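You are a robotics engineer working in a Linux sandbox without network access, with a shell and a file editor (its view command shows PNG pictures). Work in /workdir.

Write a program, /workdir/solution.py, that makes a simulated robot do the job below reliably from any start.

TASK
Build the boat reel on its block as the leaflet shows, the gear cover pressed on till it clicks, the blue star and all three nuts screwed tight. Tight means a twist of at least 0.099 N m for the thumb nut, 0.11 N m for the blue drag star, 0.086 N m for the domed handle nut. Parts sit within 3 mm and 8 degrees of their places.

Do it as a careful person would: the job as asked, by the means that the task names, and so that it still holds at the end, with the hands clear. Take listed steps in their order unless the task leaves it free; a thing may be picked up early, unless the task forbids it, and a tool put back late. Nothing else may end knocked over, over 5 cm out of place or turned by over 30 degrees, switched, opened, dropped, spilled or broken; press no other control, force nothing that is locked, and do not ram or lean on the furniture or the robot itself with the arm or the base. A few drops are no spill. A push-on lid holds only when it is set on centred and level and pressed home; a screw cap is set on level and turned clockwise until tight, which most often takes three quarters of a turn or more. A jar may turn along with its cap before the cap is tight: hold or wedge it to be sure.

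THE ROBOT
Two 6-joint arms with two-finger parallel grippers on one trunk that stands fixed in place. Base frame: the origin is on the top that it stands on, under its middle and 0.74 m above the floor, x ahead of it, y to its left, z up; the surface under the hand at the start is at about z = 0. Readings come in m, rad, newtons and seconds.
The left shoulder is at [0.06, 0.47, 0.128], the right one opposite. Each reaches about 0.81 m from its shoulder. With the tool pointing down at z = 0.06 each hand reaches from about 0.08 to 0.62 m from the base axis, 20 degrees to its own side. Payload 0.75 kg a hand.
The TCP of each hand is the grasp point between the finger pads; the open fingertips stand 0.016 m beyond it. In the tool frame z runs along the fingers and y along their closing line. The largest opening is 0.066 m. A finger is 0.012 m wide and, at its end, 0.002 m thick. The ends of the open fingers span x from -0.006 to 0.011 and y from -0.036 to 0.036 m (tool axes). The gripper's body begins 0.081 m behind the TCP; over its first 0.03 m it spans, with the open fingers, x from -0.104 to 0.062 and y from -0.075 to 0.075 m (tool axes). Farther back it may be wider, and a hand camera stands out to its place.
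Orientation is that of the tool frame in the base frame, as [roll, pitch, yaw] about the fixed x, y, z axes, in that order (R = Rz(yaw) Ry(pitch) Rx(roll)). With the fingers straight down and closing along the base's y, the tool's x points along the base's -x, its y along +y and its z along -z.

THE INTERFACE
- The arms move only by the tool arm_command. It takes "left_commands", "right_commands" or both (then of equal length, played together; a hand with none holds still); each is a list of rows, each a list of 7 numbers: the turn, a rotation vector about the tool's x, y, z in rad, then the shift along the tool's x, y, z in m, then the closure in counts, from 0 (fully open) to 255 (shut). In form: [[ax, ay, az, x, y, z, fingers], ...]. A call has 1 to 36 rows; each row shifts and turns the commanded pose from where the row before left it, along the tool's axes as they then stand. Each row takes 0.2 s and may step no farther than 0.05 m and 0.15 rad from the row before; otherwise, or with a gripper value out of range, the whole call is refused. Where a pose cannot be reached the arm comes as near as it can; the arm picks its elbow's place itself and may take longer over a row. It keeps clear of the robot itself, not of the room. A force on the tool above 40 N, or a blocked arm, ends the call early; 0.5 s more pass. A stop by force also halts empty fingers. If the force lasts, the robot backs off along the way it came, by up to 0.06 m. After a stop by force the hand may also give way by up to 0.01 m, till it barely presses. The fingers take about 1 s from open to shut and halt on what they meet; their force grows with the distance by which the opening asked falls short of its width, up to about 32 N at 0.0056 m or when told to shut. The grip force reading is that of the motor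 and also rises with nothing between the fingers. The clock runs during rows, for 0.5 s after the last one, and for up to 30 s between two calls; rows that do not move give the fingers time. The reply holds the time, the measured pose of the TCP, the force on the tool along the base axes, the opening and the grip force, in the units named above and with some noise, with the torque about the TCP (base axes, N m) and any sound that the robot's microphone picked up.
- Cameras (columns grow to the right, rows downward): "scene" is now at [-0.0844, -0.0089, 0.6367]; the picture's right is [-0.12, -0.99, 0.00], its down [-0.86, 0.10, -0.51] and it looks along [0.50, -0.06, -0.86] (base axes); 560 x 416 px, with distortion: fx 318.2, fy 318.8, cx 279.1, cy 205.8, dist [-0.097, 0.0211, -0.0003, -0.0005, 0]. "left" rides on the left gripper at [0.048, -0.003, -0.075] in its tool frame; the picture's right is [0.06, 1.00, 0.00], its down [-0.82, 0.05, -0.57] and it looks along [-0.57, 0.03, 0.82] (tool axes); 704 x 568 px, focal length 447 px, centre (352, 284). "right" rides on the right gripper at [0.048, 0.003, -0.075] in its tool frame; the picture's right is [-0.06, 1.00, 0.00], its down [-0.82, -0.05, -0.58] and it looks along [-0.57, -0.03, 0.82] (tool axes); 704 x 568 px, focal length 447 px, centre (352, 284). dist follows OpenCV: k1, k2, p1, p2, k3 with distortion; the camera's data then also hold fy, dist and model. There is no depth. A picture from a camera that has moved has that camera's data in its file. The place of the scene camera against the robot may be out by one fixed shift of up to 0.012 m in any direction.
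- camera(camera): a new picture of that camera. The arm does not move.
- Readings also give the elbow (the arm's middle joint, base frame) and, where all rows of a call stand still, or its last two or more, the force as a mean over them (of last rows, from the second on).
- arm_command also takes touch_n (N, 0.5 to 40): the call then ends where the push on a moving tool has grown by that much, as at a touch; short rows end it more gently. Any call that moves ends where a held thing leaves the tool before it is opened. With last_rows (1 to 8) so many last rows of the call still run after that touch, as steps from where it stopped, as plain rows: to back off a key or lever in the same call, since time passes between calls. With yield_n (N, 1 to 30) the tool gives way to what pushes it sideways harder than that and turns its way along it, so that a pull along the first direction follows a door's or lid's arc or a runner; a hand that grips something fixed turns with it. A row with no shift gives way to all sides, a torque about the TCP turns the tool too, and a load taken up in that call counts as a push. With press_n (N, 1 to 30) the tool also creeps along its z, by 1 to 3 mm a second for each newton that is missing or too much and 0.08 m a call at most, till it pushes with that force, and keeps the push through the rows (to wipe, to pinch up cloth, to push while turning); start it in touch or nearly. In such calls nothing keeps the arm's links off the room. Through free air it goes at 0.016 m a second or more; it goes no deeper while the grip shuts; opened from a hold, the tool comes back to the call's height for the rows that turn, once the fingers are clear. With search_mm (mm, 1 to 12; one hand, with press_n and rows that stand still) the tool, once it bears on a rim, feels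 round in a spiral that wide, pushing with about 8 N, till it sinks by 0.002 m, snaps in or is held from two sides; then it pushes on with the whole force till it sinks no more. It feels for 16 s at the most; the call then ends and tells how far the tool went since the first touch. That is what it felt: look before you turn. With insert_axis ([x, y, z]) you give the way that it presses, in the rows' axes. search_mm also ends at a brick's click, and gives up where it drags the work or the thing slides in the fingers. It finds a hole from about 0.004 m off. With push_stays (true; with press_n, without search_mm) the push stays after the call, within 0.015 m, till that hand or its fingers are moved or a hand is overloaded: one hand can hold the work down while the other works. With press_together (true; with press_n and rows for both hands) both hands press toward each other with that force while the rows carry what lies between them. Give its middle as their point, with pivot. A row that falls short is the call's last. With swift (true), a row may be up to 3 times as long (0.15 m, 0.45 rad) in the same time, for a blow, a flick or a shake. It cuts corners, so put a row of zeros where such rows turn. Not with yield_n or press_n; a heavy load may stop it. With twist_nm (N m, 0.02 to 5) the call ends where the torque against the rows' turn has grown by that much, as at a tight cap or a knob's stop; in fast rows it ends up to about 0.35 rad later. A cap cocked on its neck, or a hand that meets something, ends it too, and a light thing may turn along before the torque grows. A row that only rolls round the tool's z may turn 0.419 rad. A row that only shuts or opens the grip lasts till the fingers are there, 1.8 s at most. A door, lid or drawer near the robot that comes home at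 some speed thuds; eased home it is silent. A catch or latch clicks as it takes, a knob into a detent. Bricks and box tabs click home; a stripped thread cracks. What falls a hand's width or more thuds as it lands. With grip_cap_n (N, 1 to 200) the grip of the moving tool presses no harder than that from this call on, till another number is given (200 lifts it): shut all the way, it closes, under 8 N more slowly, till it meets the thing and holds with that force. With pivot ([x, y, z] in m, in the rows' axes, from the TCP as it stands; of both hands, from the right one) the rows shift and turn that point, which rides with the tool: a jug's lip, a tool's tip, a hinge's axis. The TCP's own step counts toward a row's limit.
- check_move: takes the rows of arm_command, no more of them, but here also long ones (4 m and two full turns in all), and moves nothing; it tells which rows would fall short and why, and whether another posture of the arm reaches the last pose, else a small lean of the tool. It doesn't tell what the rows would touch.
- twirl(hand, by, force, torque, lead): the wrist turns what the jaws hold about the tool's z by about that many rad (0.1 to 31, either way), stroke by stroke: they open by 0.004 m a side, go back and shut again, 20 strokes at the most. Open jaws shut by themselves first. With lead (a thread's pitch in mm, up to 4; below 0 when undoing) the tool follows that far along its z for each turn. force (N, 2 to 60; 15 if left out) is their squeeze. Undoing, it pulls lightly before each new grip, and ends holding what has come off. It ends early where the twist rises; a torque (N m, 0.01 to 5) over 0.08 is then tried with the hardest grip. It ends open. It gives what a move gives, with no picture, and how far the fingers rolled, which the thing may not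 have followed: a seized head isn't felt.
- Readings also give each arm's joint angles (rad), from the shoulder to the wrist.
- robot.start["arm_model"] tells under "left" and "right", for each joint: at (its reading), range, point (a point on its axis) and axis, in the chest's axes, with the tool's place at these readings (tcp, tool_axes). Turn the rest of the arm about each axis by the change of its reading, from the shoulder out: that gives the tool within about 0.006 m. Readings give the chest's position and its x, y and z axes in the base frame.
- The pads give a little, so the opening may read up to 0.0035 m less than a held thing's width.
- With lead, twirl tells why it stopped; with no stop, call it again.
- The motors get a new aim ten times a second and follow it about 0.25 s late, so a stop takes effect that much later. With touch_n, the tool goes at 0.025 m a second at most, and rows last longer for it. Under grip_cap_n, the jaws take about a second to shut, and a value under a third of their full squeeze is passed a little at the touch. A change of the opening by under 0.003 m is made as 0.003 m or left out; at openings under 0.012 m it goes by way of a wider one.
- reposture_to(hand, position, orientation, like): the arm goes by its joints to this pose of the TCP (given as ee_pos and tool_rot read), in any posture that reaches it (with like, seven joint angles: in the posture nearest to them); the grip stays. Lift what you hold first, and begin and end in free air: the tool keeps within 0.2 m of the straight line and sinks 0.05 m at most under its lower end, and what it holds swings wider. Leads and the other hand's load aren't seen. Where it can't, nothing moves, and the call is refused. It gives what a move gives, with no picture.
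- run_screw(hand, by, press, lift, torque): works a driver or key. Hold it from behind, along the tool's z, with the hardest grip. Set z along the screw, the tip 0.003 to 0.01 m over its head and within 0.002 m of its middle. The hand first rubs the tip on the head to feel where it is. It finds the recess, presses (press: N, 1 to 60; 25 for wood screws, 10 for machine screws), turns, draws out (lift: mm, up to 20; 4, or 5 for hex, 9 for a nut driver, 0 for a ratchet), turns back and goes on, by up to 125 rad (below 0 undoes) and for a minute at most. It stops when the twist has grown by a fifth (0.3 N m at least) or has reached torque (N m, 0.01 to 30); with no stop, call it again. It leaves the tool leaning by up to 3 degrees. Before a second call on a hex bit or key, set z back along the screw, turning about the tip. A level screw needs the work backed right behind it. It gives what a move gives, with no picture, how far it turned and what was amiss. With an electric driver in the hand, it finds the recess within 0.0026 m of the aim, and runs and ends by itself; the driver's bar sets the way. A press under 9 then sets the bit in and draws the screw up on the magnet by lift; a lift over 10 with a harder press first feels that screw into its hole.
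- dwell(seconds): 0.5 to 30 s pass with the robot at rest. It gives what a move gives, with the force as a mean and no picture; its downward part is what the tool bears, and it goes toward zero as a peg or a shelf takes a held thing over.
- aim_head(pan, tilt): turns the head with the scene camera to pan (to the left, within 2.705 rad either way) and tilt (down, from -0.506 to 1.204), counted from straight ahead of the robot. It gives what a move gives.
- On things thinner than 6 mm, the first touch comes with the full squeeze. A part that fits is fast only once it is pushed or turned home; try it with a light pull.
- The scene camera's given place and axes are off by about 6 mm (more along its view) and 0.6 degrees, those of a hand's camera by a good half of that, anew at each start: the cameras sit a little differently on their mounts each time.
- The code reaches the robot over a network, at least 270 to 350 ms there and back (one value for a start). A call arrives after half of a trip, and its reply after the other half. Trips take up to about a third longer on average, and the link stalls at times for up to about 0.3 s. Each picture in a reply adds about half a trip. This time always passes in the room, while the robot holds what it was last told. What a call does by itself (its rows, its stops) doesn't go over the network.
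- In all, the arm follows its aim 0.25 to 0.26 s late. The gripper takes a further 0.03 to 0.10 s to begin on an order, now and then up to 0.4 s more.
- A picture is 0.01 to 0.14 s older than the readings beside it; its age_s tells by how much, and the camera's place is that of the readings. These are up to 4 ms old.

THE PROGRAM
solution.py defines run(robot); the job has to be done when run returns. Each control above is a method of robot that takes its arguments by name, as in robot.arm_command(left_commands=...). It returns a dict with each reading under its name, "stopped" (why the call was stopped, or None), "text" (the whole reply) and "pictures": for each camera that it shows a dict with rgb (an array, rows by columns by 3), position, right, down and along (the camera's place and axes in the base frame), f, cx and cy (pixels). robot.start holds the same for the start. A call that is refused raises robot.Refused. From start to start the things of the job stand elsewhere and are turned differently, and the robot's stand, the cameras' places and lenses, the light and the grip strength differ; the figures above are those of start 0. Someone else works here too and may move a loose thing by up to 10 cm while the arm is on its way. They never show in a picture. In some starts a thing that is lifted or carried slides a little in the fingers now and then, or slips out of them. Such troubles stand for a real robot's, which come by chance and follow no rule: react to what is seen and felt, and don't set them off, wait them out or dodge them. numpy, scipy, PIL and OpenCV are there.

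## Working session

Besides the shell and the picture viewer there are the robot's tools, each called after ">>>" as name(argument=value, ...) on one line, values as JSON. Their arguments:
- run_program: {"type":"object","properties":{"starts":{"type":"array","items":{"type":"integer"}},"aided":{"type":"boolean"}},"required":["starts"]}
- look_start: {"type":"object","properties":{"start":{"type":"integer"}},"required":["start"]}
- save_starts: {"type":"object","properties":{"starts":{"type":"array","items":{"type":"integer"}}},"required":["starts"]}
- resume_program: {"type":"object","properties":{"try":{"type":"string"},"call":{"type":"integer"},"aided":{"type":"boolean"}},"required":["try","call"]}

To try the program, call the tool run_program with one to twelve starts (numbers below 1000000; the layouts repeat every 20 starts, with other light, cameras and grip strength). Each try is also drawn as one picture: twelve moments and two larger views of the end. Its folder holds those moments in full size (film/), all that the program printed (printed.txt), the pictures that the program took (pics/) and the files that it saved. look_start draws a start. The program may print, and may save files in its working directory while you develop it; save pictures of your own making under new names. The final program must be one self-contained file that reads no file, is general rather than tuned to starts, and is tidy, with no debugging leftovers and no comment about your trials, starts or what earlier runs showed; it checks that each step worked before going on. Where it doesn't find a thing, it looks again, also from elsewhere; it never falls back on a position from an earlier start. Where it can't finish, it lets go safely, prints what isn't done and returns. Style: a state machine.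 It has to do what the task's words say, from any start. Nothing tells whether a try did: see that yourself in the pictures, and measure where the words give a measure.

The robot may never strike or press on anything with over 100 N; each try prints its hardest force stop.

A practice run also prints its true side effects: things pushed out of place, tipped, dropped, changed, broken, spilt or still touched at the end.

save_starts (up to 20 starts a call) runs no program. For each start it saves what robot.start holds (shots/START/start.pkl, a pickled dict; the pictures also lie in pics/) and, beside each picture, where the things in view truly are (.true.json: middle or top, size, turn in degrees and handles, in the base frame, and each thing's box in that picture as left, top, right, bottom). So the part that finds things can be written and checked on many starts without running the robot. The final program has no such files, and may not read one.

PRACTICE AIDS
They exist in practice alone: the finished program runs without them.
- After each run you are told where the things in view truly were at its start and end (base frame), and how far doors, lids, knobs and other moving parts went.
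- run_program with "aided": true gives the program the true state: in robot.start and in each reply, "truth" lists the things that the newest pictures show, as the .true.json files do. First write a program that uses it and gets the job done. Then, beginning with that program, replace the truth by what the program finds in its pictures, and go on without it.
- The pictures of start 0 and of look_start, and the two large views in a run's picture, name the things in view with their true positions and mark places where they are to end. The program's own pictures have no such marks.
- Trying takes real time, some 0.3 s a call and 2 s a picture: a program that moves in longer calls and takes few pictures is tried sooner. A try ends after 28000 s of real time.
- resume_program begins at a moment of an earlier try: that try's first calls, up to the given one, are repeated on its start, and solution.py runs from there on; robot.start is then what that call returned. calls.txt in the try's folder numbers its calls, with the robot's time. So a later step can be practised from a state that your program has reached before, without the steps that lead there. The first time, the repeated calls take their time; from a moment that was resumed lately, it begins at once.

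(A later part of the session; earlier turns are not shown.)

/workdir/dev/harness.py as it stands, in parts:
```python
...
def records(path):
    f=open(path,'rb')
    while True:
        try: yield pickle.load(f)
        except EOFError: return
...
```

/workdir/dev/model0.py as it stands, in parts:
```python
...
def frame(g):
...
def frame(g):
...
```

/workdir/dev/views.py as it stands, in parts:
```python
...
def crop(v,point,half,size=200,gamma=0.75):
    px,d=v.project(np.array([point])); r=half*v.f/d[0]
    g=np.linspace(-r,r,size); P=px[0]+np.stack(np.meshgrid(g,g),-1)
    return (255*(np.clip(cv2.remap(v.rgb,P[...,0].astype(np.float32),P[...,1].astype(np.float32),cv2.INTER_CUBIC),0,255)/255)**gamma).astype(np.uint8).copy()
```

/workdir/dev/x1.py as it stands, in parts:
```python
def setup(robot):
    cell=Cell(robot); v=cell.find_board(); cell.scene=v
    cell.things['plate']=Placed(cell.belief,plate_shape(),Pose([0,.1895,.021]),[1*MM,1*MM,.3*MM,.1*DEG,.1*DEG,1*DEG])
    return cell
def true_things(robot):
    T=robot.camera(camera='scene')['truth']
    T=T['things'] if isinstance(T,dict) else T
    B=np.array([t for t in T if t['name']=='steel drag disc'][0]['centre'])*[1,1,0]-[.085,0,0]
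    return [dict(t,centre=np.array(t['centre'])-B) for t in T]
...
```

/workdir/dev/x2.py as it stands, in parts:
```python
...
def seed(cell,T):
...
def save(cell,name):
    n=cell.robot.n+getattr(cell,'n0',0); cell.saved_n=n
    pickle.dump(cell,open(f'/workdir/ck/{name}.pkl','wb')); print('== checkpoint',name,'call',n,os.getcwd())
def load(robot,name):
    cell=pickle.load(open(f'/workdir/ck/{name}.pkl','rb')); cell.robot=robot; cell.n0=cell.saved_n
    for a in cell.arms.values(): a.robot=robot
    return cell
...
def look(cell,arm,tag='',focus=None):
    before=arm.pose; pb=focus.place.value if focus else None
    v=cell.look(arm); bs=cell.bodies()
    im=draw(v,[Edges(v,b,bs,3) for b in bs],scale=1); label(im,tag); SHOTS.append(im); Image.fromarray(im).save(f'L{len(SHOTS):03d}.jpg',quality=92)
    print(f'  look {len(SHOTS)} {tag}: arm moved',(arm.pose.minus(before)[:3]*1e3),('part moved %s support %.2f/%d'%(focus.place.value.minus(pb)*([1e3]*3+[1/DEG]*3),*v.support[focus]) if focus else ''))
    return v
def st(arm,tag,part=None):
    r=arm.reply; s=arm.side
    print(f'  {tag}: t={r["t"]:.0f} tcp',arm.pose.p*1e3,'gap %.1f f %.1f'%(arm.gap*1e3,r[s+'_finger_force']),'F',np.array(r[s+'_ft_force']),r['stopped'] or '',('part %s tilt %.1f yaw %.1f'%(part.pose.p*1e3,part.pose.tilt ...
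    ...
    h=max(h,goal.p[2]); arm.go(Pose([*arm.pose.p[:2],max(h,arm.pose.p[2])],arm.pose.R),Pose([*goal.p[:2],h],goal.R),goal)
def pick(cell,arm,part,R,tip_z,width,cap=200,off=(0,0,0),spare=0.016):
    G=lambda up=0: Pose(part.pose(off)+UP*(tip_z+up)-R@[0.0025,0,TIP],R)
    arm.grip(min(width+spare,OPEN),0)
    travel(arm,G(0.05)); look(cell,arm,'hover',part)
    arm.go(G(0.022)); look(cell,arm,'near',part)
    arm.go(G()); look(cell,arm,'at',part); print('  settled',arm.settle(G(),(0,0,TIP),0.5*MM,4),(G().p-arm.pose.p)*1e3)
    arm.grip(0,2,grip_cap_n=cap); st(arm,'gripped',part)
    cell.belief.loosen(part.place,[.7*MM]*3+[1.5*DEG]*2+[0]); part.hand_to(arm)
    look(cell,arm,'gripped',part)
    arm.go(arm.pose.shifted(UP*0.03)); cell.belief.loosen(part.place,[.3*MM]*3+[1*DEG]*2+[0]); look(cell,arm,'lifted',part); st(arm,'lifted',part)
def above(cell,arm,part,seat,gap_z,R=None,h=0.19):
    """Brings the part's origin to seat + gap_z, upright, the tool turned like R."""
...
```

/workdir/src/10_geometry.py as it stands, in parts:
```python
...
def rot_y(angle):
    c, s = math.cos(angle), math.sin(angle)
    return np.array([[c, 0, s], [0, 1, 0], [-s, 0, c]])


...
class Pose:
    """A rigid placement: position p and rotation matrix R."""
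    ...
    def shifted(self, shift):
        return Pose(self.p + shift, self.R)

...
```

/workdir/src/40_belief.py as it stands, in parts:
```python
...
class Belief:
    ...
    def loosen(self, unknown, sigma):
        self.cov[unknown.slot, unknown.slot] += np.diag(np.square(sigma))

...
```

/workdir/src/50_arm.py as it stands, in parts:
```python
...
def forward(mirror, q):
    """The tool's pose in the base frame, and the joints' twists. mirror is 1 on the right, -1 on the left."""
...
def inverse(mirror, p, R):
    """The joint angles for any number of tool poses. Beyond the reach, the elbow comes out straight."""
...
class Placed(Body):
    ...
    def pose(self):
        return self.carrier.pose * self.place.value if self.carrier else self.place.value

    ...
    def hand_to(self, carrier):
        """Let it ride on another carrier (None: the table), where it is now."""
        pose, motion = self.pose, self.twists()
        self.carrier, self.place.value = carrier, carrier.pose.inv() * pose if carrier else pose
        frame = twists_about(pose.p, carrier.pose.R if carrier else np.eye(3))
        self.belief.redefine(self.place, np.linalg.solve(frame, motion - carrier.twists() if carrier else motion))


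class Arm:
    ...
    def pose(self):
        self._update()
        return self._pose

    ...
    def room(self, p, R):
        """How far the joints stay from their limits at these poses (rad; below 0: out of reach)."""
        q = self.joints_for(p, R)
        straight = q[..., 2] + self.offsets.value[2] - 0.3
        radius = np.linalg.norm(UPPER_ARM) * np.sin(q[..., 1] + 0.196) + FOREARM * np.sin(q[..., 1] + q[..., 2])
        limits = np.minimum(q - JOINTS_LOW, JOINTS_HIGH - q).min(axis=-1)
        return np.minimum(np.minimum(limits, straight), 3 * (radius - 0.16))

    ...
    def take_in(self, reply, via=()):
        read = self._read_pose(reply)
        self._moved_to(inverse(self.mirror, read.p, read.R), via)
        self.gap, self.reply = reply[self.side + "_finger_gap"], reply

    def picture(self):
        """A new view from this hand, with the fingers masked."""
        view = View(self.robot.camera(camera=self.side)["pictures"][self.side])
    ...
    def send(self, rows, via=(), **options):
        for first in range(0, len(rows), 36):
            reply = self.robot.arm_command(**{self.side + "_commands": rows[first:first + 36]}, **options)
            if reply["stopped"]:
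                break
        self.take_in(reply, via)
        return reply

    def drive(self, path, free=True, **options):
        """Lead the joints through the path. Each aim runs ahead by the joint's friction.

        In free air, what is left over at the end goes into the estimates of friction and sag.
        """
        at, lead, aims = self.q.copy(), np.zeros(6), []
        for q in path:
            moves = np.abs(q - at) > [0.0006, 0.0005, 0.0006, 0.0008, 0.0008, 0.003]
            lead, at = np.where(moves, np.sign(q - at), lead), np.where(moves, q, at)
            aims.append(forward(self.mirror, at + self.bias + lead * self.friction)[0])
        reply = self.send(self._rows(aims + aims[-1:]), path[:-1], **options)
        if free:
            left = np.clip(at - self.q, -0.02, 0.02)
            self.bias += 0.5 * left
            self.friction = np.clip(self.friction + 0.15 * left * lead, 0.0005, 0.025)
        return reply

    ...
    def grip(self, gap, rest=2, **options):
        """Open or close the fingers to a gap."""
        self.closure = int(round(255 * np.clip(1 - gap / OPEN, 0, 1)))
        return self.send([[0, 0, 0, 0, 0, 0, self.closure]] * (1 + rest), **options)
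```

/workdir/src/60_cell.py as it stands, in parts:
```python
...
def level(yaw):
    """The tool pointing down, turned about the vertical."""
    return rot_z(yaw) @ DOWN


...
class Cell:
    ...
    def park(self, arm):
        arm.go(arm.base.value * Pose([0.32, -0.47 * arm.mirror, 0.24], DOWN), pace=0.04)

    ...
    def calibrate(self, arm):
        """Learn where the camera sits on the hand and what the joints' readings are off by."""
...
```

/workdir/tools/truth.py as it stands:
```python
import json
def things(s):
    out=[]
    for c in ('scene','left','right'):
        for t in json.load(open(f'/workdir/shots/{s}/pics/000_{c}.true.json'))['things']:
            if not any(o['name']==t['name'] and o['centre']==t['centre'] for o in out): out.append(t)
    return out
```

```bash
cd /workdir; cat runs/014_start5/log.txt; cat > tools/L.py <<'E'
import sys,glob; from PIL import Image
run=sys.argv[1]; d=sorted(glob.glob(f'/workdir/runs/{run}*'))[-1]; ns=[int(a) for a in sys.argv[2:]]
ims=[Image.open(f'{d}/L{n:03d}.jpg').crop((102,60,602,500)) for n in ns]; c=min(len(ims),3); W=Image.new('RGB',(500*c,440*((len(ims)+c-1)//c)))
for k,i in enumerate(ims): W.paste(i,(k%c*500,k//c*440))
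W.save('/workdir/pics/m.png')
E
python tools/L.py 014 3 5 7 9 10 11
```

```text
== checkpoint cal call 41 /workdir/runs/014_start5
  look 1 hover: arm moved [-0.08 -0.82  0.14] part moved [ 0.13 -0.39  0.18 -0.05 -0.16  0.  ] support 0.96/91
  look 2 near: arm moved [ 0.09  0.   -0.06] part moved [ 0.06 -0.1   0.05 -0.03 -0.11 -0.  ] support 0.94/94
  look 3 at: arm moved [-0.02  0.13 -0.11] part moved [ 0.04 -0.03  0.01 -0.04 -0.05  0.  ] support 0.93/99
  settled True [0.39 0.22 0.15]
  gripped: t=118 tcp [-53.12 311.38  37.78] gap 46.7 f 33.0 F [-3.5  3.6  4.1]  part [-55.95 312.09   0.23] tilt 0.3 yaw 0.0
  look 4 gripped: arm moved [ 0.01  0.01 -0.01] part moved [-0.03 -0.82 -0.14  0.05 -0.28 -0.03] support 0.94/82
  look 5 lifted: arm moved [-0.07 -0.17 -0.  ] part moved [ 0.03 -0.04 -0.01  0.02  0.06  0.01] support 0.95/82
  lifted: t=121 tcp [-53.4  312.02  68.37] gap 46.7 f 32.9 F [ 1.3 -1.  -8.4]  part [-56.17 311.72  30.97] tilt 0.7 yaw -0.2
  look 6 over: arm moved [-0.08  0.32  0.12] part moved [ 0.03 -0.   -0.06  0.01  0.01 -0.01] support 0.93/82
  look 7 over2: arm moved [0.04 0.11 0.29] part moved [ 0.01  0.   -0.02  0.    0.    0.  ] support 0.94/82
  settled False
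  look 8 over3: arm moved [ 0.06 -0.09 -0.14] part moved [ 0.    0.01 -0.01 -0.01 -0.   -0.  ] support 0.95/82
  settled False
  above: t=150 tcp [-60.37  -3.9  145.  ] gap 46.7 f 32.9 F [ 0.5 -4.5  2.6]  part [-60.52  -0.76 107.71] tilt 0.1 yaw -90.2
== checkpoint spool_above call 67 /workdir/runs/014_start5
  down: t=151 tcp [-59.29  -3.58 137.84] gap 46.7 f 33.1 F [ 1.8 -7.4  3.3]  part [-59.43   0.02 100.59] tilt 0.6 yaw -90.2
  down: t=153 tcp [-59.87  -3.51 131.78] gap 46.7 f 32.5 F [-7.  22.4 -6.7]  part [-60.27   0.52  94.58] tilt 1.4 yaw -90.2
  down: t=155 tcp [-59.28  -4.07 124.63] gap 46.7 f 32.7 F [ 0.4 -2.4  1.4]  part [-59.83   0.42  87.48] tilt 2.1 yaw -90.2
  look 9 in: arm moved [-0.15  0.19 -1.39] part moved [ 0.    0.02 -0.   -0.01  0.   -0.  ] support 0.94/82
  down: t=159 tcp [-59.67  -3.39  83.61] gap 46.7 f 32.7 F [  7.3 -22.4   0.8]  part [-59.74  -0.22  46.33] tilt 0.0 yaw -90.2
  look 10 down: arm moved [-0.24  0.12  0.05] part moved [ 0.   -0.   -0.02  0.   -0.   -0.  ] support 0.90/76
  released: t=161 tcp [-59.42  -3.26  83.93] gap 59.7 f 0.0 F [ 0.8 -0.4 -4.5]  part [-59.45  -0.03  46.67] tilt 0.1 yaw -90.2
  look 11 left: arm moved [ 0.19 -0.08  0.64] part moved [-0.3   0.19 -2.65 -0.16  0.02 -0.  ] support 0.96/85
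  left: t=163 tcp [-58.49  -4.33 125.4 ] gap 59.7 f 0.1 F [-3.5  8.7 -1.6]  part [-59.75   0.16  44.02] tilt 0.1 yaw -90.2
== checkpoint spool call 76 /workdir/runs/014_start5
```

View /workdir/pics/m.png

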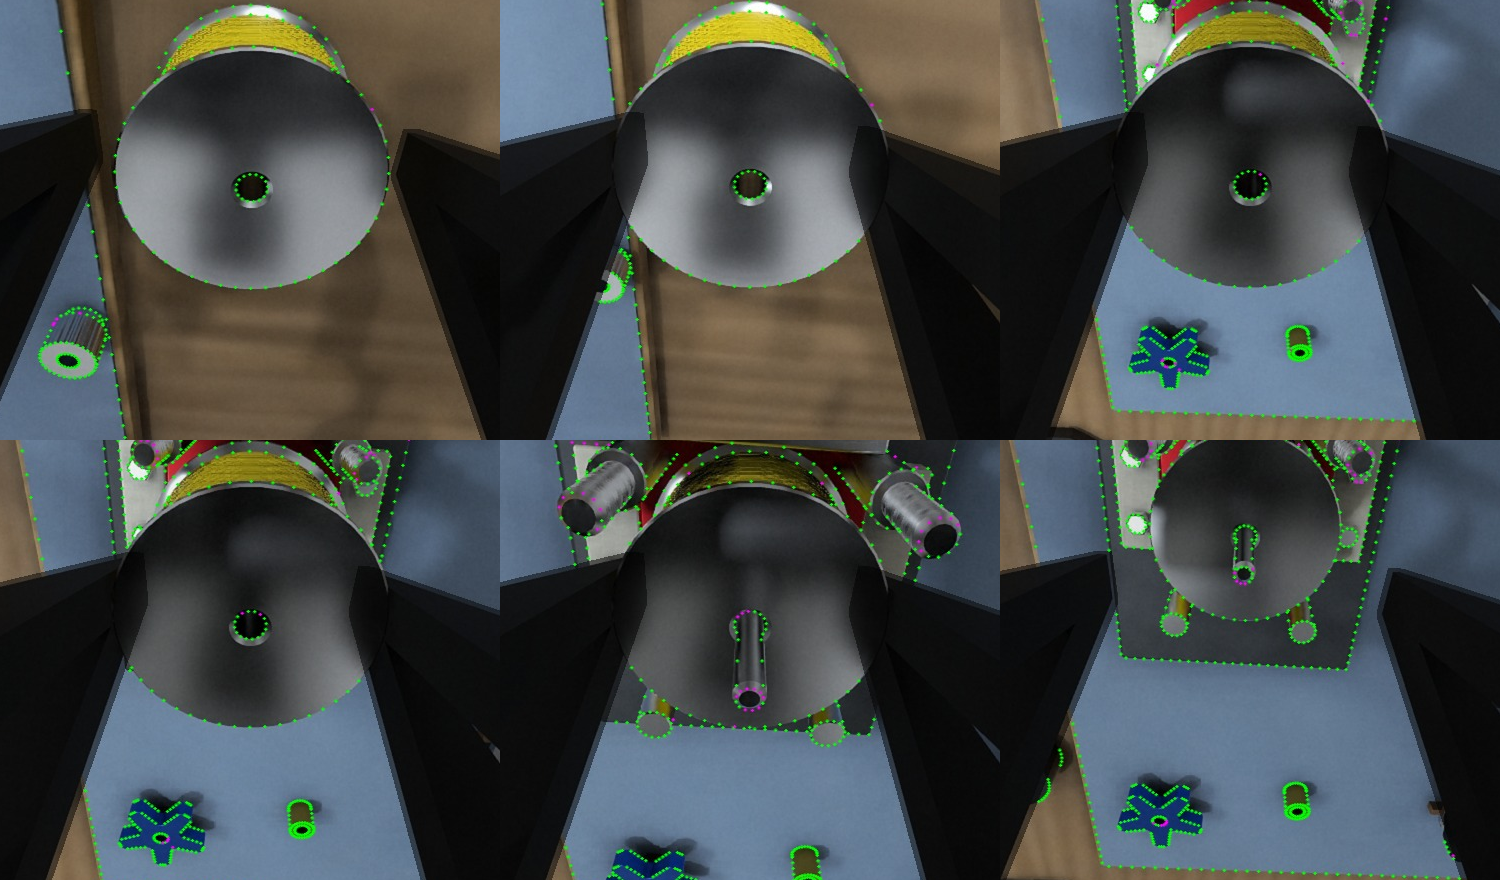

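```bash
cd /workdir; cat > dev/t1.py <<'E'
import sys; sys.path.insert(0,'/workdir/dev')
import lib, harness
from lib import *
exec(open('/workdir/dev/x2.py').read(),lib.__dict__)
L=list(harness.records(sys.argv[1]+'/rec.pkl')); side=sys.argv[2]; m=1 if side=='right' else -1
rp=lambda r:Pose(r[side+'_ee_pos'],Rotation.from_euler('xyz',r[side+'_tool_rot']).as_matrix())
aim=rp(L[0][2]); q=inverse(m,aim.p,aim.R); qa=q
for n,(name,kw,r) in enumerate(L):
    if side+'_commands' in kw:
        for row in kw[side+'_commands']: aim=aim*Pose(row[3:6],rot(row[:3]))
        p=rp(r); q2=inverse(m,p.p,p.R); qa2=inverse(m,aim.p,aim.R)
        if int(sys.argv[3])<=n<=int(sys.argv[4]): print(n,len(kw[side+'_commands']),'dq',((q2-q)*1e3).round(1),'daim',((qa2-qa)*1e3).round(1),'lag',((qa2-q2)*1e3).round(1))
        q=q2;qa=qa2
print(q)
c=pickle.load(open('/workdir/ck/spool_above.pkl','rb')); a=c.arms[side]; print(a.friction*1e3,a.bias*1e3,c.things['spool'].place.value.p*1e3)
E
python dev/t1.py runs/014_start5 left 44 76
```

```text
45 6 dq [  5.5  57.5  38.9  -7.8 -92.6 -10.1] daim [  4.1  57.9  45.1  -5.  -98.3 -12.8] lag [-0.   9.8  3.1  2.3  1.9 -1.6]
47 6 dq [ -3.   54.   35.9   5.3 -85.1  12.8] daim [ -4.8  51.7  36.1   4.9 -86.9   9.9] lag [-1.8  7.5  3.3  1.8  0.1 -4.4]
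49 3 dq [-2.3  1.   0.1  2.6 -4.9 -7.9] daim [0. 0. 0. 0. 0. 0.] lag [ 0.4  6.5  3.2 -0.8  4.9  3.5]
51 7 dq [ -2.2 -73.8 -43.6   1.6 113.9  -6.1] daim [ -0.7 -91.2 -55.3   2.4 114.5  -7.5] lag [  1.9 -10.9  -8.4   0.    5.5   2.1]
53 27 dq [  395.1   976.5 -1796.3   -13.3   847.8 -1184. ] daim [  391.1   956.1 -1774.5    -7.8   837.3 -1187.2] lag [ -2.  -31.3  13.4   5.5  -4.9  -1.1]
55 6 dq [ -0.9 -26.6  84.5  -0.3 -62.2   4.3] daim [ -4.2 -34.7  90.7   4.2 -67.    7.9] lag [ -5.2 -39.3  19.5  10.   -9.7   2.5]
57 4 dq [ -0.3  -7.5 -26.3   0.1  18.   -0.7] daim [  2.3  -3.4 -11.2  -5.9   6.1  -2.3] lag [ -2.6 -35.2  34.6   4.1 -21.6   0.9]
58 6 dq [ -1.9 -14.7  67.4   3.3 -46.4  -0.3] daim [ -4.1  -5.8  28.5   9.  -19.9  -0.3] lag [ -4.9 -26.4  -4.4   9.7   5.    0.9]
59 4 dq [-0.2 -1.6 -2.8 -0.7  6.2 -0.5] daim [  1.7 -10.9  12.6   0.1  -9.2  -0.2] lag [ -3.  -35.7  11.   10.5 -10.5   1.2]
60 4 dq [-0.4 -4.6 -1.8  0.8 -4.9 -0.1] daim [-0.1 -3.1 -1.4  0.9 -2.9 -0.2] lag [ -2.7 -34.2  11.5  10.6  -8.5   1.1]
61 4 dq [-0.1 -0.1  9.3  1.6 -7.6 -1.7] daim [-0.2 16.6 -0.9  1.3  2.  -0.1] lag [ -2.8 -17.4   1.2  10.3   1.1   2.8]
63 4 dq [ 0.5 -3.3  2.7  1.9  4.4  0.7] daim [ -0.1 -20.9   4.7   1.   -0.5  -0.9] lag [ -3.3 -35.    3.2   9.4  -3.9   1.2]
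64 4 dq [ -0.1  -2.3 -19.   -2.4   6.6  -0.5] daim [ 0.2 -2.2  1.3 -5.2 -6.1  0.3] lag [ -3.  -34.9  23.5   6.6 -16.6   2.1]
65 6 dq [  0.1  23.8 -20.9  -0.   18.4   6.7] daim [ -0.   54.1 -35.4   4.6  28.1   5.3] lag [-3.1 -4.6  9.  11.3 -6.9  0.7]
66 4 dq [-0.3 -8.   6.2  1.  -4.2 -0. ] daim [  0.1 -34.4   4.8  -2.5  -2.9  -0.6] lag [ -2.8 -31.    7.7   7.8  -5.7   0.1]
67 4 dq [ -0.1   0.4  12.8   2.3 -10.3   0.4] daim [-0.1 31.2  3.1  0.5 -2.1 -0. ] lag [-2.8 -0.2 -2.   6.   2.6 -0.4]
68 5 dq [-0.5  9.   7.2 -3.9 -4.8 -1.1] daim [-0.1 10.4  6.4 -2.8 -5.1  0.2] lag [-2.4  1.2 -2.8  7.1  2.2  0.9]
69 5 dq [-0.2 12.  -2.1  3.1  2.8  0.3] daim [-0.5  9.   7.2  5.1 -4.8 -1.1] lag [-2.6 -1.8  6.5  9.1 -5.4 -0.4]
70 5 dq [ -0.7  18.7 -11.   -0.1   5.   -0.7] daim [-0.2 11.9 -2.1 -1.9 -2.1  0.3] lag [ -2.2  -8.5  15.4   7.3 -12.6   0.5]
72 11 dq [   0.4  -64.4  255.4   -0.8 -228.3    0.7] daim [   1.3  -85.8  251.1   -0.1 -225.7   -0.7] lag [ -1.3 -29.9  11.    7.9  -9.9  -0.8]
74 2 dq [-0.5  0.8 -3.2 -0.9  2.  -1.5] daim [0. 0. 0. 0. 0. 0.] lag [ -0.8 -30.7  14.2   8.8 -11.9   0.6]
75 7 dq [  -0.2    8.2 -152.2   -1.3  141.5   -0.7] daim [  -2.1   33.4 -154.9   -1.7  148.9   -0.8] lag [-2.7 -5.4 11.5  8.4 -4.5  0.5]
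[ 1.27  0.79  0.69 -0.02  1.65 -0.33]
[ 1.36 15.68  4.7   2.07  2.98  1.87] [ -2.88 -16.47   4.36   7.14  -2.59  -0.15] [ 2.76 -0.   37.32]
```

```bash
cd /workdir; cat > dev/job.py <<'E'
def job(robot):
    cell=load(robot,'spool'); arm=cell.arms['left']
    arm.go(arm.pose.shifted(UP*.02)); print(arm.reply['text'])
    def trial(tag,rows,n=7,**kw):
        Q=[]
        for k in range(n):
            arm.send([[*r,arm.closure] for r in rows],**kw); Q.append(arm.q.copy())
        Q=np.array(Q); qa=inverse(arm.mirror,arm.aim.p,arm.aim.R); print(tag); print(((qa-Q)*1e3).round(1).T[[0,1,2,3,4,5]])
    Z=[0]*6
    trial('1 zero',[Z]); trial('5 zero',[Z]*5)
    trial('tiny',[[0,0,0,0,0,1e-5],[0,0,0,0,0,-1e-5]])
    trial('0.5mm',[[0,0,0,0,0,5e-4],[0,0,0,0,0,-5e-4]])
    trial('0.5mm+zeros',[[0,0,0,0,0,5e-4],[0,0,0,0,0,-5e-4],Z,Z,Z,Z])
    trial('10mm',[[0,0,0,0,0,-1e-2]]+[[0,0,0,0,0,2e-3]]*5)
E
```

```text
(no output)
```

>>> resume_program(try="014_start5", call=76, aided=true)

```text
start 5: the program ran to its end; ended at 233 s after 43 calls; force stops 0; side effects: none; picture: runs/015_start5/film.png
truly, at the start (base frame, m): spool with yellow line middle [0.234, 0.262, 0.02], turned 136.0 degrees; side plate middle [0.29, 0.128, 0.053], turned -90.0 degrees; steel pinion middle [0.412, -0.086, 0.021], turned -72.0 degrees; brass main gear middle [0.38, 0.12, 0.019], turned -90.0 degrees; black drag disc middle [0.375, 0.035, 0.023], turned -90.0 degrees; steel drag disc middle [0.375, -0.05, 0.023], turned -90.0 degrees; brass spacer sleeve middle [0.272, -0.231, 0.022], turned -118.0 degrees; crank handle middle [0.37, -0.2, 0.034], turned -90.0 degrees; thumb nut middle [0.3, 0.215, 0.022], turned 178.0 degrees; thumb nut middle [0.426,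 0.076, 0.022], turned -134.0 degrees; black gear cover middle [0.096, -0.22, 0.011], turned -29.0 degrees; blue drag star middle [0.19, -0.246, 0.026], turned -90.0 degrees; domed handle nut middle [0.428, -0.219, 0.021], turned 153.0 degrees; boat reel frame middle [0.23, -0.058, 0.061], turned -90.0 degrees; boat reel board middle [0.29, -0.05, 0.013], turned -90.0 degrees; boat reel leaflet middle [0.561, -0.103, 0.133], turned -91.0 degrees
truly, at the end (base frame, m): spool with yellow line middle [0.23, -0.05, 0.063], turned 45.0 degrees; side plate middle [0.29, 0.128, 0.053], turned -90.0 degrees; brass main gear middle [0.38, 0.12, 0.019], turned -90.0 degrees; black drag disc middle [0.375, 0.035, 0.023], turned -90.0 degrees; steel drag disc middle [0.375, -0.05, 0.023], turned -90.0 degrees; brass spacer sleeve middle [0.272, -0.231, 0.022], turned -118.0 degrees; crank handle middle [0.37, -0.2, 0.034], turned -90.0 degrees; thumb nut middle [0.3, 0.215, 0.022], turned 178.0 degrees; black gear cover middle [0.096, -0.22, 0.011], turned -29.0 degrees; blue drag star middle [0.19, -0.246, 0.026], turned -90.0 degrees; domed handle nut middle [0.428, -0.219, 0.021], turned 153.0 degrees; boat reel frame middle [0.23, -0.058, 0.061], turned -90.0 degrees; boat reel board middle [0.29, -0.05, 0.013], turned -90.0 degrees; boat reel leaflet middle [0.561, -0.103, 0.133], turned -91.0 degrees
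```

```bash
cd /workdir; cat $(ls -d runs/* | tail -1)/log.txt
```

```text
t: 166.1
left_ee_pos: [0.2287, -0.059, 0.1471]
left_tool_rot: [3.121, 0.003, 1.541]
left_ft_force: [-5.6, 16.8, -5.4]
left_moment: [-0.24, 0.01, -0.01]
left_finger_gap: 0.0597
left_finger_force: 0.1
left_joint angles: [1.269, 0.81, 0.0, 0.578, -0.019, 1.744, -0.335]
left_elbow: [0.137, 0.223, 0.292]
right_ee_pos: [0.326, -0.4624, 0.2397]
right_tool_rot: [3.093, 0.028, 3.114]
right_ft_force: [-0.6, 0.0, -0.9]
right_moment: [0.0, -0.01, 0.0]
right_finger_gap: 0.0661
right_finger_force: 0.1
right_joint angles: [-0.009, -0.326, 0.0, 1.869, 0.049, 1.569, 0.017]
right_elbow: [0.0199, -0.47, 0.431]
left joints allow a turn about the tool's z of: [2.618, -3.316]
chest position: [0.0001, -0.0, 0.128]
chest axes: [[1.0, 0.0, 0.0], [0.0, 1.0, 0.0], [0.0, 0.0, 1.0]]
head pan, tilt: [0.0, 1.098]
1 zero
[[-3.7 -3.5 -3.5 -3.6 -3.6 -3.4 -3.4]
 [-7.7 -7.8 -7.8 -8.6 -8.6 -8.7 -8.7]
 [16.7 16.5 16.5 18.1 18.1 17.9 17.9]
 [10.3 10.3 10.3 10.3 10.3 10.3 10.3]
 [-8.5 -8.3 -8.3 -9.  -9.  -8.7 -8.7]
 [ 1.3  1.5  1.5  1.5  1.5  1.6  1.6]]
5 zero
[[ -3.4  -3.2  -3.2  -2.8  -2.8  -2.8  -2.7]
 [ -8.5  -8.6  -8.5 -10.7 -10.6 -10.4 -10.3]
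 [ 17.3  17.1  16.5  20.4  19.7  19.1  18.3]
 [ 10.3  10.3  10.3  10.6  10.6  10.6  10.6]
 [ -8.3  -8.   -7.5 -10.1  -9.6  -9.1  -8.4]
 [  1.6   1.8   1.8   2.3   2.3   2.3   2.4]]
tiny
[[ -2.7  -2.7  -3.2  -3.2  -3.1  -3.4  -3.4]
 [-10.3 -10.2  -9.3  -9.3  -8.3 -11.4 -11.4]
 [ 18.3  17.6  15.6  15.6  13.4  18.9  18.9]
 [ 10.6  10.6  10.6  10.6  10.6  11.3  11.3]
 [ -8.4  -7.9  -6.8  -6.8  -5.6  -9.9  -9.9]
 [  2.4   2.4   1.9   1.9   1.9   1.9   1.9]]
0.5mm
[[ -3.3  -2.7  -2.8  -3.2  -3.4  -3.2  -2.9]
 [-12.3 -12.  -12.9 -11.1 -11.2 -11.8 -12.9]
 [ 20.3  19.1  19.1   0.4   1.7   3.4  -6. ]
 [ 11.3   9.3   9.3   9.4   9.7   9.7  10. ]
 [-10.3 -10.1  -9.2   1.3  -0.8  -1.9   4.5]
 [  2.    2.2   2.1   1.5   1.4   1.6   1.9]]
0.5mm+zeros
[[ -2.8  -2.5  -2.7  -2.7  -2.9  -2.9  -2.9]
 [-12.2  -9.5 -11.2 -11.4 -12.  -12.3 -12.4]
 [ 16.4   8.3   3.7   4.3   5.8   7.1   7.7]
 [ 10.3   9.6  10.   10.   11.   11.   11. ]
 [-10.   -2.7  -0.5  -1.   -1.6  -2.5  -3. ]
 [  2.3   2.3   2.1   2.1   2.1   2.1   2.1]]
10mm
[[ -2.3  -2.3  -2.4  -2.5  -2.8  -2.5  -2.6]
 [-17.3 -24.2 -22.9 -21.5 -23.2 -22.6 -24.3]
 [ 23.2  21.3   9.7  12.9   8.7  15.7  24.8]
 [  9.7  10.4  11.1  10.4  11.7  10.8  11. ]
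 [ -9.9 -12.4  -4.   -6.7  -4.5  -9.2 -11.4]
 [  2.7   2.8   3.7   4.6   4.4   4.6   4.7]]
```

```bash
cd /workdir; cat >> dev/x2.py <<'E'
def extra(arm): print('    |'+'\n    |'.join(l for l in arm.reply['text'].split('\n') if not l.startswith(('left_','right_','t:','chest','head')) and 'joints allow' not in l))
def resync(arm,up=0.03):
    """Rise, then set the commanded pose anew."""
    arm.go(arm.pose.shifted(UP*up),free=False); qa=inverse(arm.mirror,arm.aim.p,arm.aim.R); print('  lag after rising',(qa-arm.q)*1e3)
    goal=forward(arm.mirror,arm.q)[0].shifted(UP*.01)
    r=arm.robot.reposture_to(hand=arm.side,position=goal.p.tolist(),orientation=Rotation.from_matrix(goal.R).as_euler('xyz').tolist()); arm.take_in(r); arm.aim=goal; extra(arm)
    print('  lag after reposture',(inverse(arm.mirror,goal.p,goal.R)-arm.q)*1e3,'bias',arm.bias*1e3,'t',r['t'])
def search(arm,part,n=6,mm=3):
    arm.send([[0]*6+[arm.closure]]*2,press_n=n,search_mm=mm,insert_axis=(arm.pose.R.T@-UP).tolist()); st(arm,'search',part); extra(arm)
E
cat > dev/job.py <<'E'
def job(robot):
    cell=load(robot,'spool'); arm=cell.arms['left']; part=cell.things['plate']
    pick(cell,arm,part,level(-math.pi/2),-0.002,0.058,off=(0,-0.008,0)); print(part.place.value.p*1e3)
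    G=above(cell,arm,part,lambda:cell.frame.pose([0,0,.1066]),0.004,level(-math.pi/2),0.17)
    save(cell,'plate_above')
    search(arm,part); look(cell,arm,'in',part)
    arm.grip(OPEN,1); part.hand_to(None); cell.belief.loosen(part.place,[.5*MM,.5*MM,2*MM,2*DEG,2*DEG,1*DEG]); st(arm,'released',part)
    resync(arm); look(cell,arm,'left',part); st(arm,'left',part)
    save(cell,'plate')
    part=cell.things['nut']
    pick(cell,arm,part,level(0),0.005,0.016); print(part.place.value.p*1e3)
    G=above(cell,arm,part,lambda:cell.frame.pose([-.0219,.0237,.1023]),0.004,level(-math.pi/2),0.18)
    save(cell,'nut_above')
    search(arm,part); look(cell,arm,'in',part)
    r=robot.twirl(hand='left',by=25,force=15,torque=0.13,lead=1); arm.take_in(r); st(arm,'twirled',part); extra(arm)
    part.hand_to(None); cell.belief.loosen(part.place,[1*MM,1*MM,3*MM,2*DEG,2*DEG,0]); look(cell,arm,'twirled',part); st(arm,'twirled',part)
E
```

```text
(no output)
```

>>> resume_program(try="014_start5", call=76, aided=true)

```text
start 5: the program ran to its end; ended at 327 s after 68 calls; force stops 0; side effects: boat nut0 is still touched; picture: runs/016_start5/film.png
truly, at the start (base frame, m): spool with yellow line middle [0.234, 0.262, 0.02], turned 136.0 degrees; side plate middle [0.29, 0.128, 0.053], turned -90.0 degrees; steel pinion middle [0.412, -0.086, 0.021], turned -72.0 degrees; brass main gear middle [0.38, 0.12, 0.019], turned -90.0 degrees; black drag disc middle [0.375, 0.035, 0.023], turned -90.0 degrees; steel drag disc middle [0.375, -0.05, 0.023], turned -90.0 degrees; brass spacer sleeve middle [0.272, -0.231, 0.022], turned -118.0 degrees; crank handle middle [0.37, -0.2, 0.034], turned -90.0 degrees; thumb nut middle [0.3, 0.215, 0.022],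 turned 178.0 degrees; thumb nut middle [0.426, 0.076, 0.022], turned -134.0 degrees; black gear cover middle [0.096, -0.22, 0.011], turned -29.0 degrees; blue drag star middle [0.19, -0.246, 0.026], turned -90.0 degrees; domed handle nut middle [0.428, -0.219, 0.021], turned 153.0 degrees; boat reel frame middle [0.23, -0.058, 0.061], turned -90.0 degrees; boat reel board middle [0.29, -0.05, 0.013], turned -90.0 degrees; boat reel leaflet middle [0.561, -0.103, 0.133], turned -91.0 degrees
truly, at the end (base frame, m): spool with yellow line middle [0.23, -0.05, 0.063], turned 46.0 degrees; side plate middle [0.289, 0.13, 0.053], turned -90.0 degrees; brass main gear middle [0.38, 0.12, 0.019], turned -90.0 degrees; brass spacer sleeve middle [0.272, -0.231, 0.022], turned -118.0 degrees; crank handle middle [0.37, -0.2, 0.034], turned -90.0 degrees; thumb nut middle [0.208, -0.027, 0.106], turned -64.0 degrees; black gear cover middle [0.096, -0.22, 0.011], turned -29.0 degrees; blue drag star middle [0.19, -0.246, 0.026], turned -90.0 degrees; domed handle nut middle [0.428, -0.219, 0.021], turned 153.0 degrees; boat reel frame middle [0.23, -0.058, 0.061], turned -90.0 degrees; boat reel board middle [0.29, -0.05, 0.013], turned -90.0 degrees; boat reel leaflet middle [0.561, -0.103, 0.133], turned -91.0 degrees
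```

```bash
cd /workdir; cat $(ls -d runs/* | tail -1)/log.txt
```

```text
  look 1 hover: arm moved [ 0.4   0.09 -0.24] part moved [-0.   -0.02 -0.02 -0.04 -0.02  0.03] support 0.92/140
  look 2 near: arm moved [ 0.03 -0.11  0.39] part moved [-0.01  0.   -0.01 -0.02 -0.01  0.02] support 0.90/137
  look 3 at: arm moved [ 0.35  0.08 -0.1 ] part moved [ 0.    0.   -0.    0.01 -0.   -0.  ] support 0.86/135
  settled True [0.43 0.03 0.94]
  gripped: t=182 tcp [ -0.43 179.24  33.92] gap 56.3 f 33.1 F [-3.1  3.6  1.2]  part [ -0.03 189.48  20.92] tilt 0.0 yaw -0.1
  look 4 gripped: arm moved [-0.02  0.08 -0.11] part moved [-0.22 -0.41 -0.25  0.11  0.06 -0.01] support 0.89/117
  look 5 lifted: arm moved [ 0.07 -0.05 -0.09] part moved [-0.1   0.17 -0.03 -0.28  1.14 -0.  ] support 0.15/65
  lifted: t=185 tcp [ -0.73 180.9   66.65] gap 0.0 f 24.9 F [-1.   1.2  0.1] stopped in row 6 (left hand): the held thing left the tool; the commanded pose is now the measured one part [ -0.48 190.75  53.87] tilt 1.0 yaw -0.1
[ 9.88  0.14 12.76]
  look 6 over: arm moved [-0.14 -0.    0.07] part moved [-0.01  0.05  0.04 -0.09  0.01  0.  ] support 0.12/65
  look 7 over2: arm moved [-0.12  0.01  0.04] part moved [ 0.    0.    0.01 -0.02 -0.04 -0.  ] support 0.09/65
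  settled False
  look 8 over3: arm moved [ 0.05  0.   -0.02] part moved [-0.04  0.04  0.04 -0.04  0.04  0.  ] support 0.10/65
  settled False
  above: t=212 tcp [-60.12 -10.86 121.7 ] gap 0.0 f 25.5 F [  5.5 -18.3   4.2]  part [-59.97  -1.33 108.61] tilt 0.4 yaw 0.1
== checkpoint plate_above call 104 /workdir/runs/016_start5
  search: t=218 tcp [-61.98 -15.7   99.51] gap 0.0 f 25.0 F [  3.6 -10.7   3.6] stopped in row 2 (left hand): it sank and bears again, or is held from two sides; the commanded pose is now the measured one part [-61.71  -6.5   86.19] tilt 1.8 yaw -0.1
    |the left tool went since the first touch: [-0.0007, -0.002, -0.0072]
    |stopped in row 2 (left hand): it sank and bears again, or is held from two sides; the commanded pose is now the measured one
  look 9 in: arm moved [-0.16  0.05 -0.36] part moved [-0.03  0.04 -0.   -0.07 -0.02 -0.01] support 0.20/57
  released: t=221 tcp [-62.06 -14.75  99.25] gap 66.1 f 0.0 F [-3.4 10.4 -2.3]  part [-61.72  -5.52  85.98] tilt 1.6 yaw -0.2
  lag after rising [  -1.89   -0.5  -131.38    6.12  131.55    2.46]
    |
  lag after reposture [ 0.34 -9.15 -9.69 -1.36  1.44  0.75] bias [  0.29 -22.93 -15.26   5.73   8.17   2.  ] t 224.1
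  look 10 left: arm moved [0.19 0.15 0.15] part moved [-0.57 -0.08 -1.82  1.6  -0.01  0.2 ] support 0.18/123
  left: t=224 tcp [-62.6  -16.14 100.14] gap 66.1 f 0.0 F [-2.7  7.9  0.1]  part [-62.29  -5.6   84.16] tilt 0.5 yaw 0.0
== checkpoint plate call 110 /workdir/runs/016_start5
  look 11 hover: arm moved [-0.33 -0.41 -0.05] part moved [ 0.03  0.02  0.01 -0.01 -0.02  0.  ] support 0.87/74
  look 12 near: arm moved [0.1  0.07 0.29] part moved [ 0.02 -0.    0.02 -0.02 -0.03 -0.  ] support 0.83/74
  look 13 at: arm moved [-0.18  0.08 -0.44] part moved [ 0.01  0.02  0.05  0.01 -0.04 -0.  ] support 0.83/74
  settled False [ 0.79  0.16 -2.53]
  gripped: t=249 tcp [ 12.66 264.33  39.3 ] gap 14.8 f 32.8 F [ 7.4 -7.3  0.1]  part [  9.95 265.16  14.18] tilt 0.0 yaw 0.0
  look 14 gripped: arm moved [-0.04  0.04 -0.19] part moved [-0.44 -0.71 -0.85 -0.85 -0.74 -0.01] support 0.84/46
  look 15 lifted: arm moved [ 0.16 -0.27  0.16] part moved [ 0.07  0.02 -0.03 -0.3   0.14 -0.  ] support 0.87/46
  lifted: t=251 tcp [ 11.61 265.51  68.91] gap 14.8 f 32.7 F [ 1.4 -0.8 -7.4]  part [  9.3  265.64  44.68] tilt 1.3 yaw -0.1
[ 2.57  0.37 24.2 ]
  look 16 over: arm moved [-0.09  0.17  0.14] part moved [ 0.07 -0.01 -0.12  0.1  -0.05  0.  ] support 0.88/46
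  look 17 over2: arm moved [ 0.16 -0.    0.17] part moved [ 0.02  0.01 -0.08 -0.07 -0.05 -0.  ] support 0.91/46
  settled False
  look 18 over3: arm moved [ 0.05 -0.06 -0.  ] part moved [ 0.03 -0.01 -0.06  0.03 -0.01  0.  ] support 0.92/46
  settled False
  above: t=280 tcp [-81.86  21.05 127.79] gap 14.8 f 33.1 F [-5.2 16.1 -3.3]  part [-82.26  24.02 103.88] tilt 0.5 yaw -89.5
== checkpoint nut_above call 140 /workdir/runs/016_start5
  search: t=298 tcp [-81.76  19.72 122.27] gap 14.8 f 32.8 F [-9.1 16.2  3.2]  part [-82.18  22.33  98.32] tilt 0.5 yaw -90.9
    |the left tool went since the first touch: [0.0001, -0.0008, -0.0015]
  look 19 in: arm moved [ 0.03  0.04 -0.25] part moved [ 0.01 -0.01  0.04  0.03 -0.03  0.  ] support 0.78/46
  twirled: t=327 tcp [-82.61  25.55 118.21] gap 15.4 f 12.7 F [ 2.6 -5.3  3.7] the arm has no room for the strokes part [-82.6   23.63  94.15] tilt 3.6 yaw 113.5
    |fingers rolled: 2.321
    |strokes: 5
    |stopped: the arm has no room for the strokes
  look 20 twirled: arm moved [-0.03 -0.71 -0.24] part moved [ 1.02 -0.31 -2.56  3.49  0.66  0.02] support 0.67/55
  twirled: t=327 tcp [-82.64  24.84 117.97] gap 15.4 f 12.7 F [ 2.6 -5.3  3.7] the arm has no room for the strokes part [-81.58  23.31  91.59] tilt 6.2 yaw 113.6
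```

```bash
cd /workdir; python tools/L.py 016 3 4 5 15 19 20; grep -n "" runs/016_start5/calls.txt | sed -n '84,92p;140,146p' | cut -c1-250
```

```text
84:84 178.2 s arm_command
85:85 179.9 s arm_command
86:86 181.6 s arm_command
87:87 181.9 s camera
88:88 184.6 s arm_command
89:89 185.0 s camera
90:90 189.9 s arm_command
91:91 190.2 s camera
92:92 192.7 s arm_command
140:140 279.7 s arm_command
141:141 297.5 s arm_command
142:142 297.9 s camera
143:143 326.7 s twirl
144:144 327.1 s camera
```

View /workdir/pics/m.png

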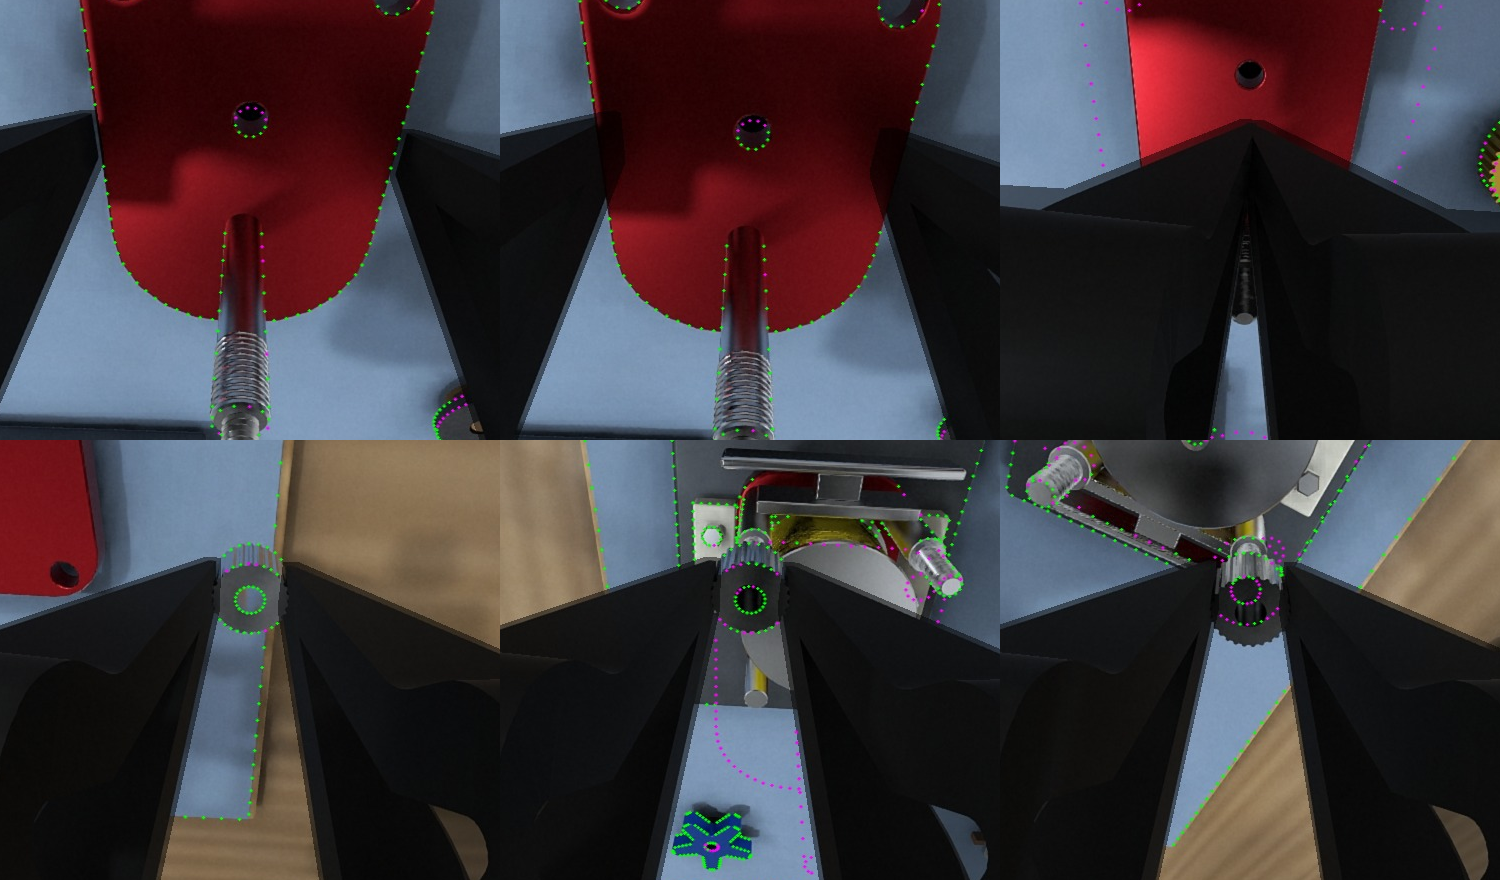

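```bash
cd /workdir; python - <<'E'
import sys; sys.path.insert(0,'tools')
from truth import things
import numpy as np
short={'spool with yellow line':'spool','steel pinion':'pinion','brass spacer sleeve':'sleeve','thumb nut':'nut','black gear cover':'cover','domed handle nut':'dome'}
for s in range(20):
    T=things(s); B=np.array([t for t in T if t['name']=='steel drag disc'][0]['centre'])*[1,1,0]-[.085,0,0]
    print(s,(B[:2]*1e3).round().astype(int),' '.join('%s(%d,%d%s)'%(short[t['name']],*(np.array(t['centre'])[:2]*1e3),',t%d'%t['tilt'] if t['tilt']>1 else '') for t in T if t['name'] in short))
E
python - <<'E'
s=open('/workdir/src/50_arm.py').read()
s=s.replace('''        self.gap, self.reply = reply[self.side + "_finger_gap"], reply
''','''        self.gap, self.reply = reply[self.side + "_finger_gap"], reply
        if reply["stopped"]:
            self.aim = read
''').replace("        if free:\n","        if free and not reply[\"stopped\"]:\n")
open('/workdir/src/50_arm.py','w').write(s)
E
```

```text
0 [290 -50] spool(159,206) pinion(379,-131) sleeve(324,-324) nut(305,257) nut(265,275) cover(267,-337,t22) dome(100,-223)
1 [290  50] spool(269,352,t18) pinion(339,32) sleeve(238,-244) nut(336,335,t90) nut(435,295) cover(375,-216) dome(300,-248)
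2 [290   0] spool(113,278,t18) pinion(356,-69) sleeve(303,-262) nut(234,274) nut(423,152) cover(213,-305) dome(122,-196)
3 [240   0] spool(141,334) pinion(300,49) sleeve(169,85) nut(72,-122) nut(120,303,t180) cover(263,-303,t14) dome(93,-78)
4 [240   0] spool(62,232) pinion(362,102) sleeve(95,150) nut(210,321) nut(423,40,t180) cover(171,-283,t25) dome(91,-26)
5 [290 -50] spool(234,262) pinion(412,-86) sleeve(272,-231) nut(300,215) nut(426,76) cover(96,-220) dome(428,-219)
6 [240  50] spool(145,175) pinion(285,107) sleeve(267,-246) nut(276,309) nut(80,319,t90) cover(61,-182,t14) dome(213,-237)
7 [240   0] spool(111,158) pinion(289,37) sleeve(85,-285,t90) nut(338,249) nut(74,272) cover(277,-295,t18) dome(219,-137)
8 [240  50] spool(45,-122) pinion(255,150) sleeve(114,-195) nut(366,102) nut(59,273,t180) cover(374,-132) dome(248,-115)
9 [240   0] spool(356,252) pinion(360,49) sleeve(351,-218) nut(124,314) nut(201,297) cover(135,-288,t22) dome(197,-320)
10 [240  50] spool(108,193) pinion(365,-26) sleeve(94,-49) nut(249,348,t90) nut(371,153) cover(120,-241,t22) dome(226,-98)
11 [240   0] spool(133,336) pinion(271,-48) sleeve(53,-142) nut(171,264) nut(236,264) cover(166,-342) dome(193,-111)
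12 [240   0] spool(124,303) pinion(266,12) sleeve(366,-224) nut(246,286,t90) nut(335,218) cover(257,-287,t21) dome(162,-292)
13 [240   0] spool(119,318) pinion(279,72) sleeve(397,-97) nut(137,157) nut(377,120) cover(217,-332) dome(153,-342)
14 [240  50] spool(259,352,t18) pinion(308,93) sleeve(162,138) nut(61,295) nut(383,299) cover(149,-270) dome(303,-219)
15 [240   0] spool(162,246) pinion(329,-75) sleeve(253,-227) nut(75,198) nut(98,290) cover(158,-319) dome(362,-162)
16 [240   0] spool(55,227) pinion(279,97) sleeve(383,-188) nut(319,242) nut(299,210) cover(293,-289,t23) dome(266,-122)
17 [290 -50] spool(219,265) pinion(302,-44) sleeve(422,-279) nut(152,9) nut(158,181) cover(321,-365) dome(331,-269)
18 [240   0] spool(162,272) pinion(343,-69) sleeve(321,-222) nut(103,77) nut(138,214) cover(51,-175) dome(400,-33)
19 [340   0] spool(459,234) pinion(420,-60) sleeve(194,-65) nut(314,304) nut(180,164,t90) cover(388,-302,t15) dome(284,-140)
```

```bash
cd /workdir; cat >> dev/x2.py <<'E'
def leaned(arm,p,yaw,need=0.02):
    """The least lean toward the trunk with which the waist has room."""
    for t in np.arange(0,15,0.5)*DEG:
        R=rot_y(-t)@level(yaw)
        if arm.room(p-R@[0,0,TIP],R)>need: print('  lean',t/DEG); return R
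    print('  no lean found'); return level(yaw)
E
sed -i 's/-R@\[0.0025,0,TIP\],R)/-R@[tx,0,TIP],R)/; s/off=(0,0,0),spare=0.016)/off=(0,0,0),spare=0.016,tx=0.0025)/' dev/x2.py
cat > dev/job.py <<'E'
def job(robot):
    cell=setup(robot); seed(cell,true_things(robot))
    for arm in (cell.arms['right'],cell.arms['left']):
        cell.calibrate(arm)
        if arm.side=='right': arm.go(arm.pose.shifted(UP*.1)); cell.park(arm)
    save(cell,'cal')
    arm=cell.arms['left']; part=cell.things['spool']
    pick(cell,arm,part,level(0),0.022,0.05)
    G=above(cell,arm,part,lambda:cell.frame.pose([0,0,.1066]),0.004,level(-math.pi/2),0.2)
    search(arm,part); look(cell,arm,'down',part)
    arm.grip(0.06,1); part.hand_to(None); cell.belief.loosen(part.place,[.5*MM,.5*MM,2*MM,2*DEG,2*DEG,0]); st(arm,'released',part)
    resync(arm); look(cell,arm,'left',part); st(arm,'left',part)
    save(cell,'spool')
    part=cell.things['plate']
    pick(cell,arm,part,level(-math.pi/2),-0.002,0.058,off=(0,-0.008,0)); print(part.place.value.p*1e3)
    G=above(cell,arm,part,lambda:cell.frame.pose([0,0,.1066]),0.004,level(-math.pi/2),0.17)
    save(cell,'plate_above')
    search(arm,part); look(cell,arm,'in',part)
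    arm.grip(OPEN,1); part.hand_to(None); cell.belief.loosen(part.place,[.5*MM,.5*MM,2*MM,2*DEG,2*DEG,1*DEG]); st(arm,'released',part)
    resync(arm); look(cell,arm,'left',part); st(arm,'left',part)
    save(cell,'plate')
E
```

```text
(no output)
```

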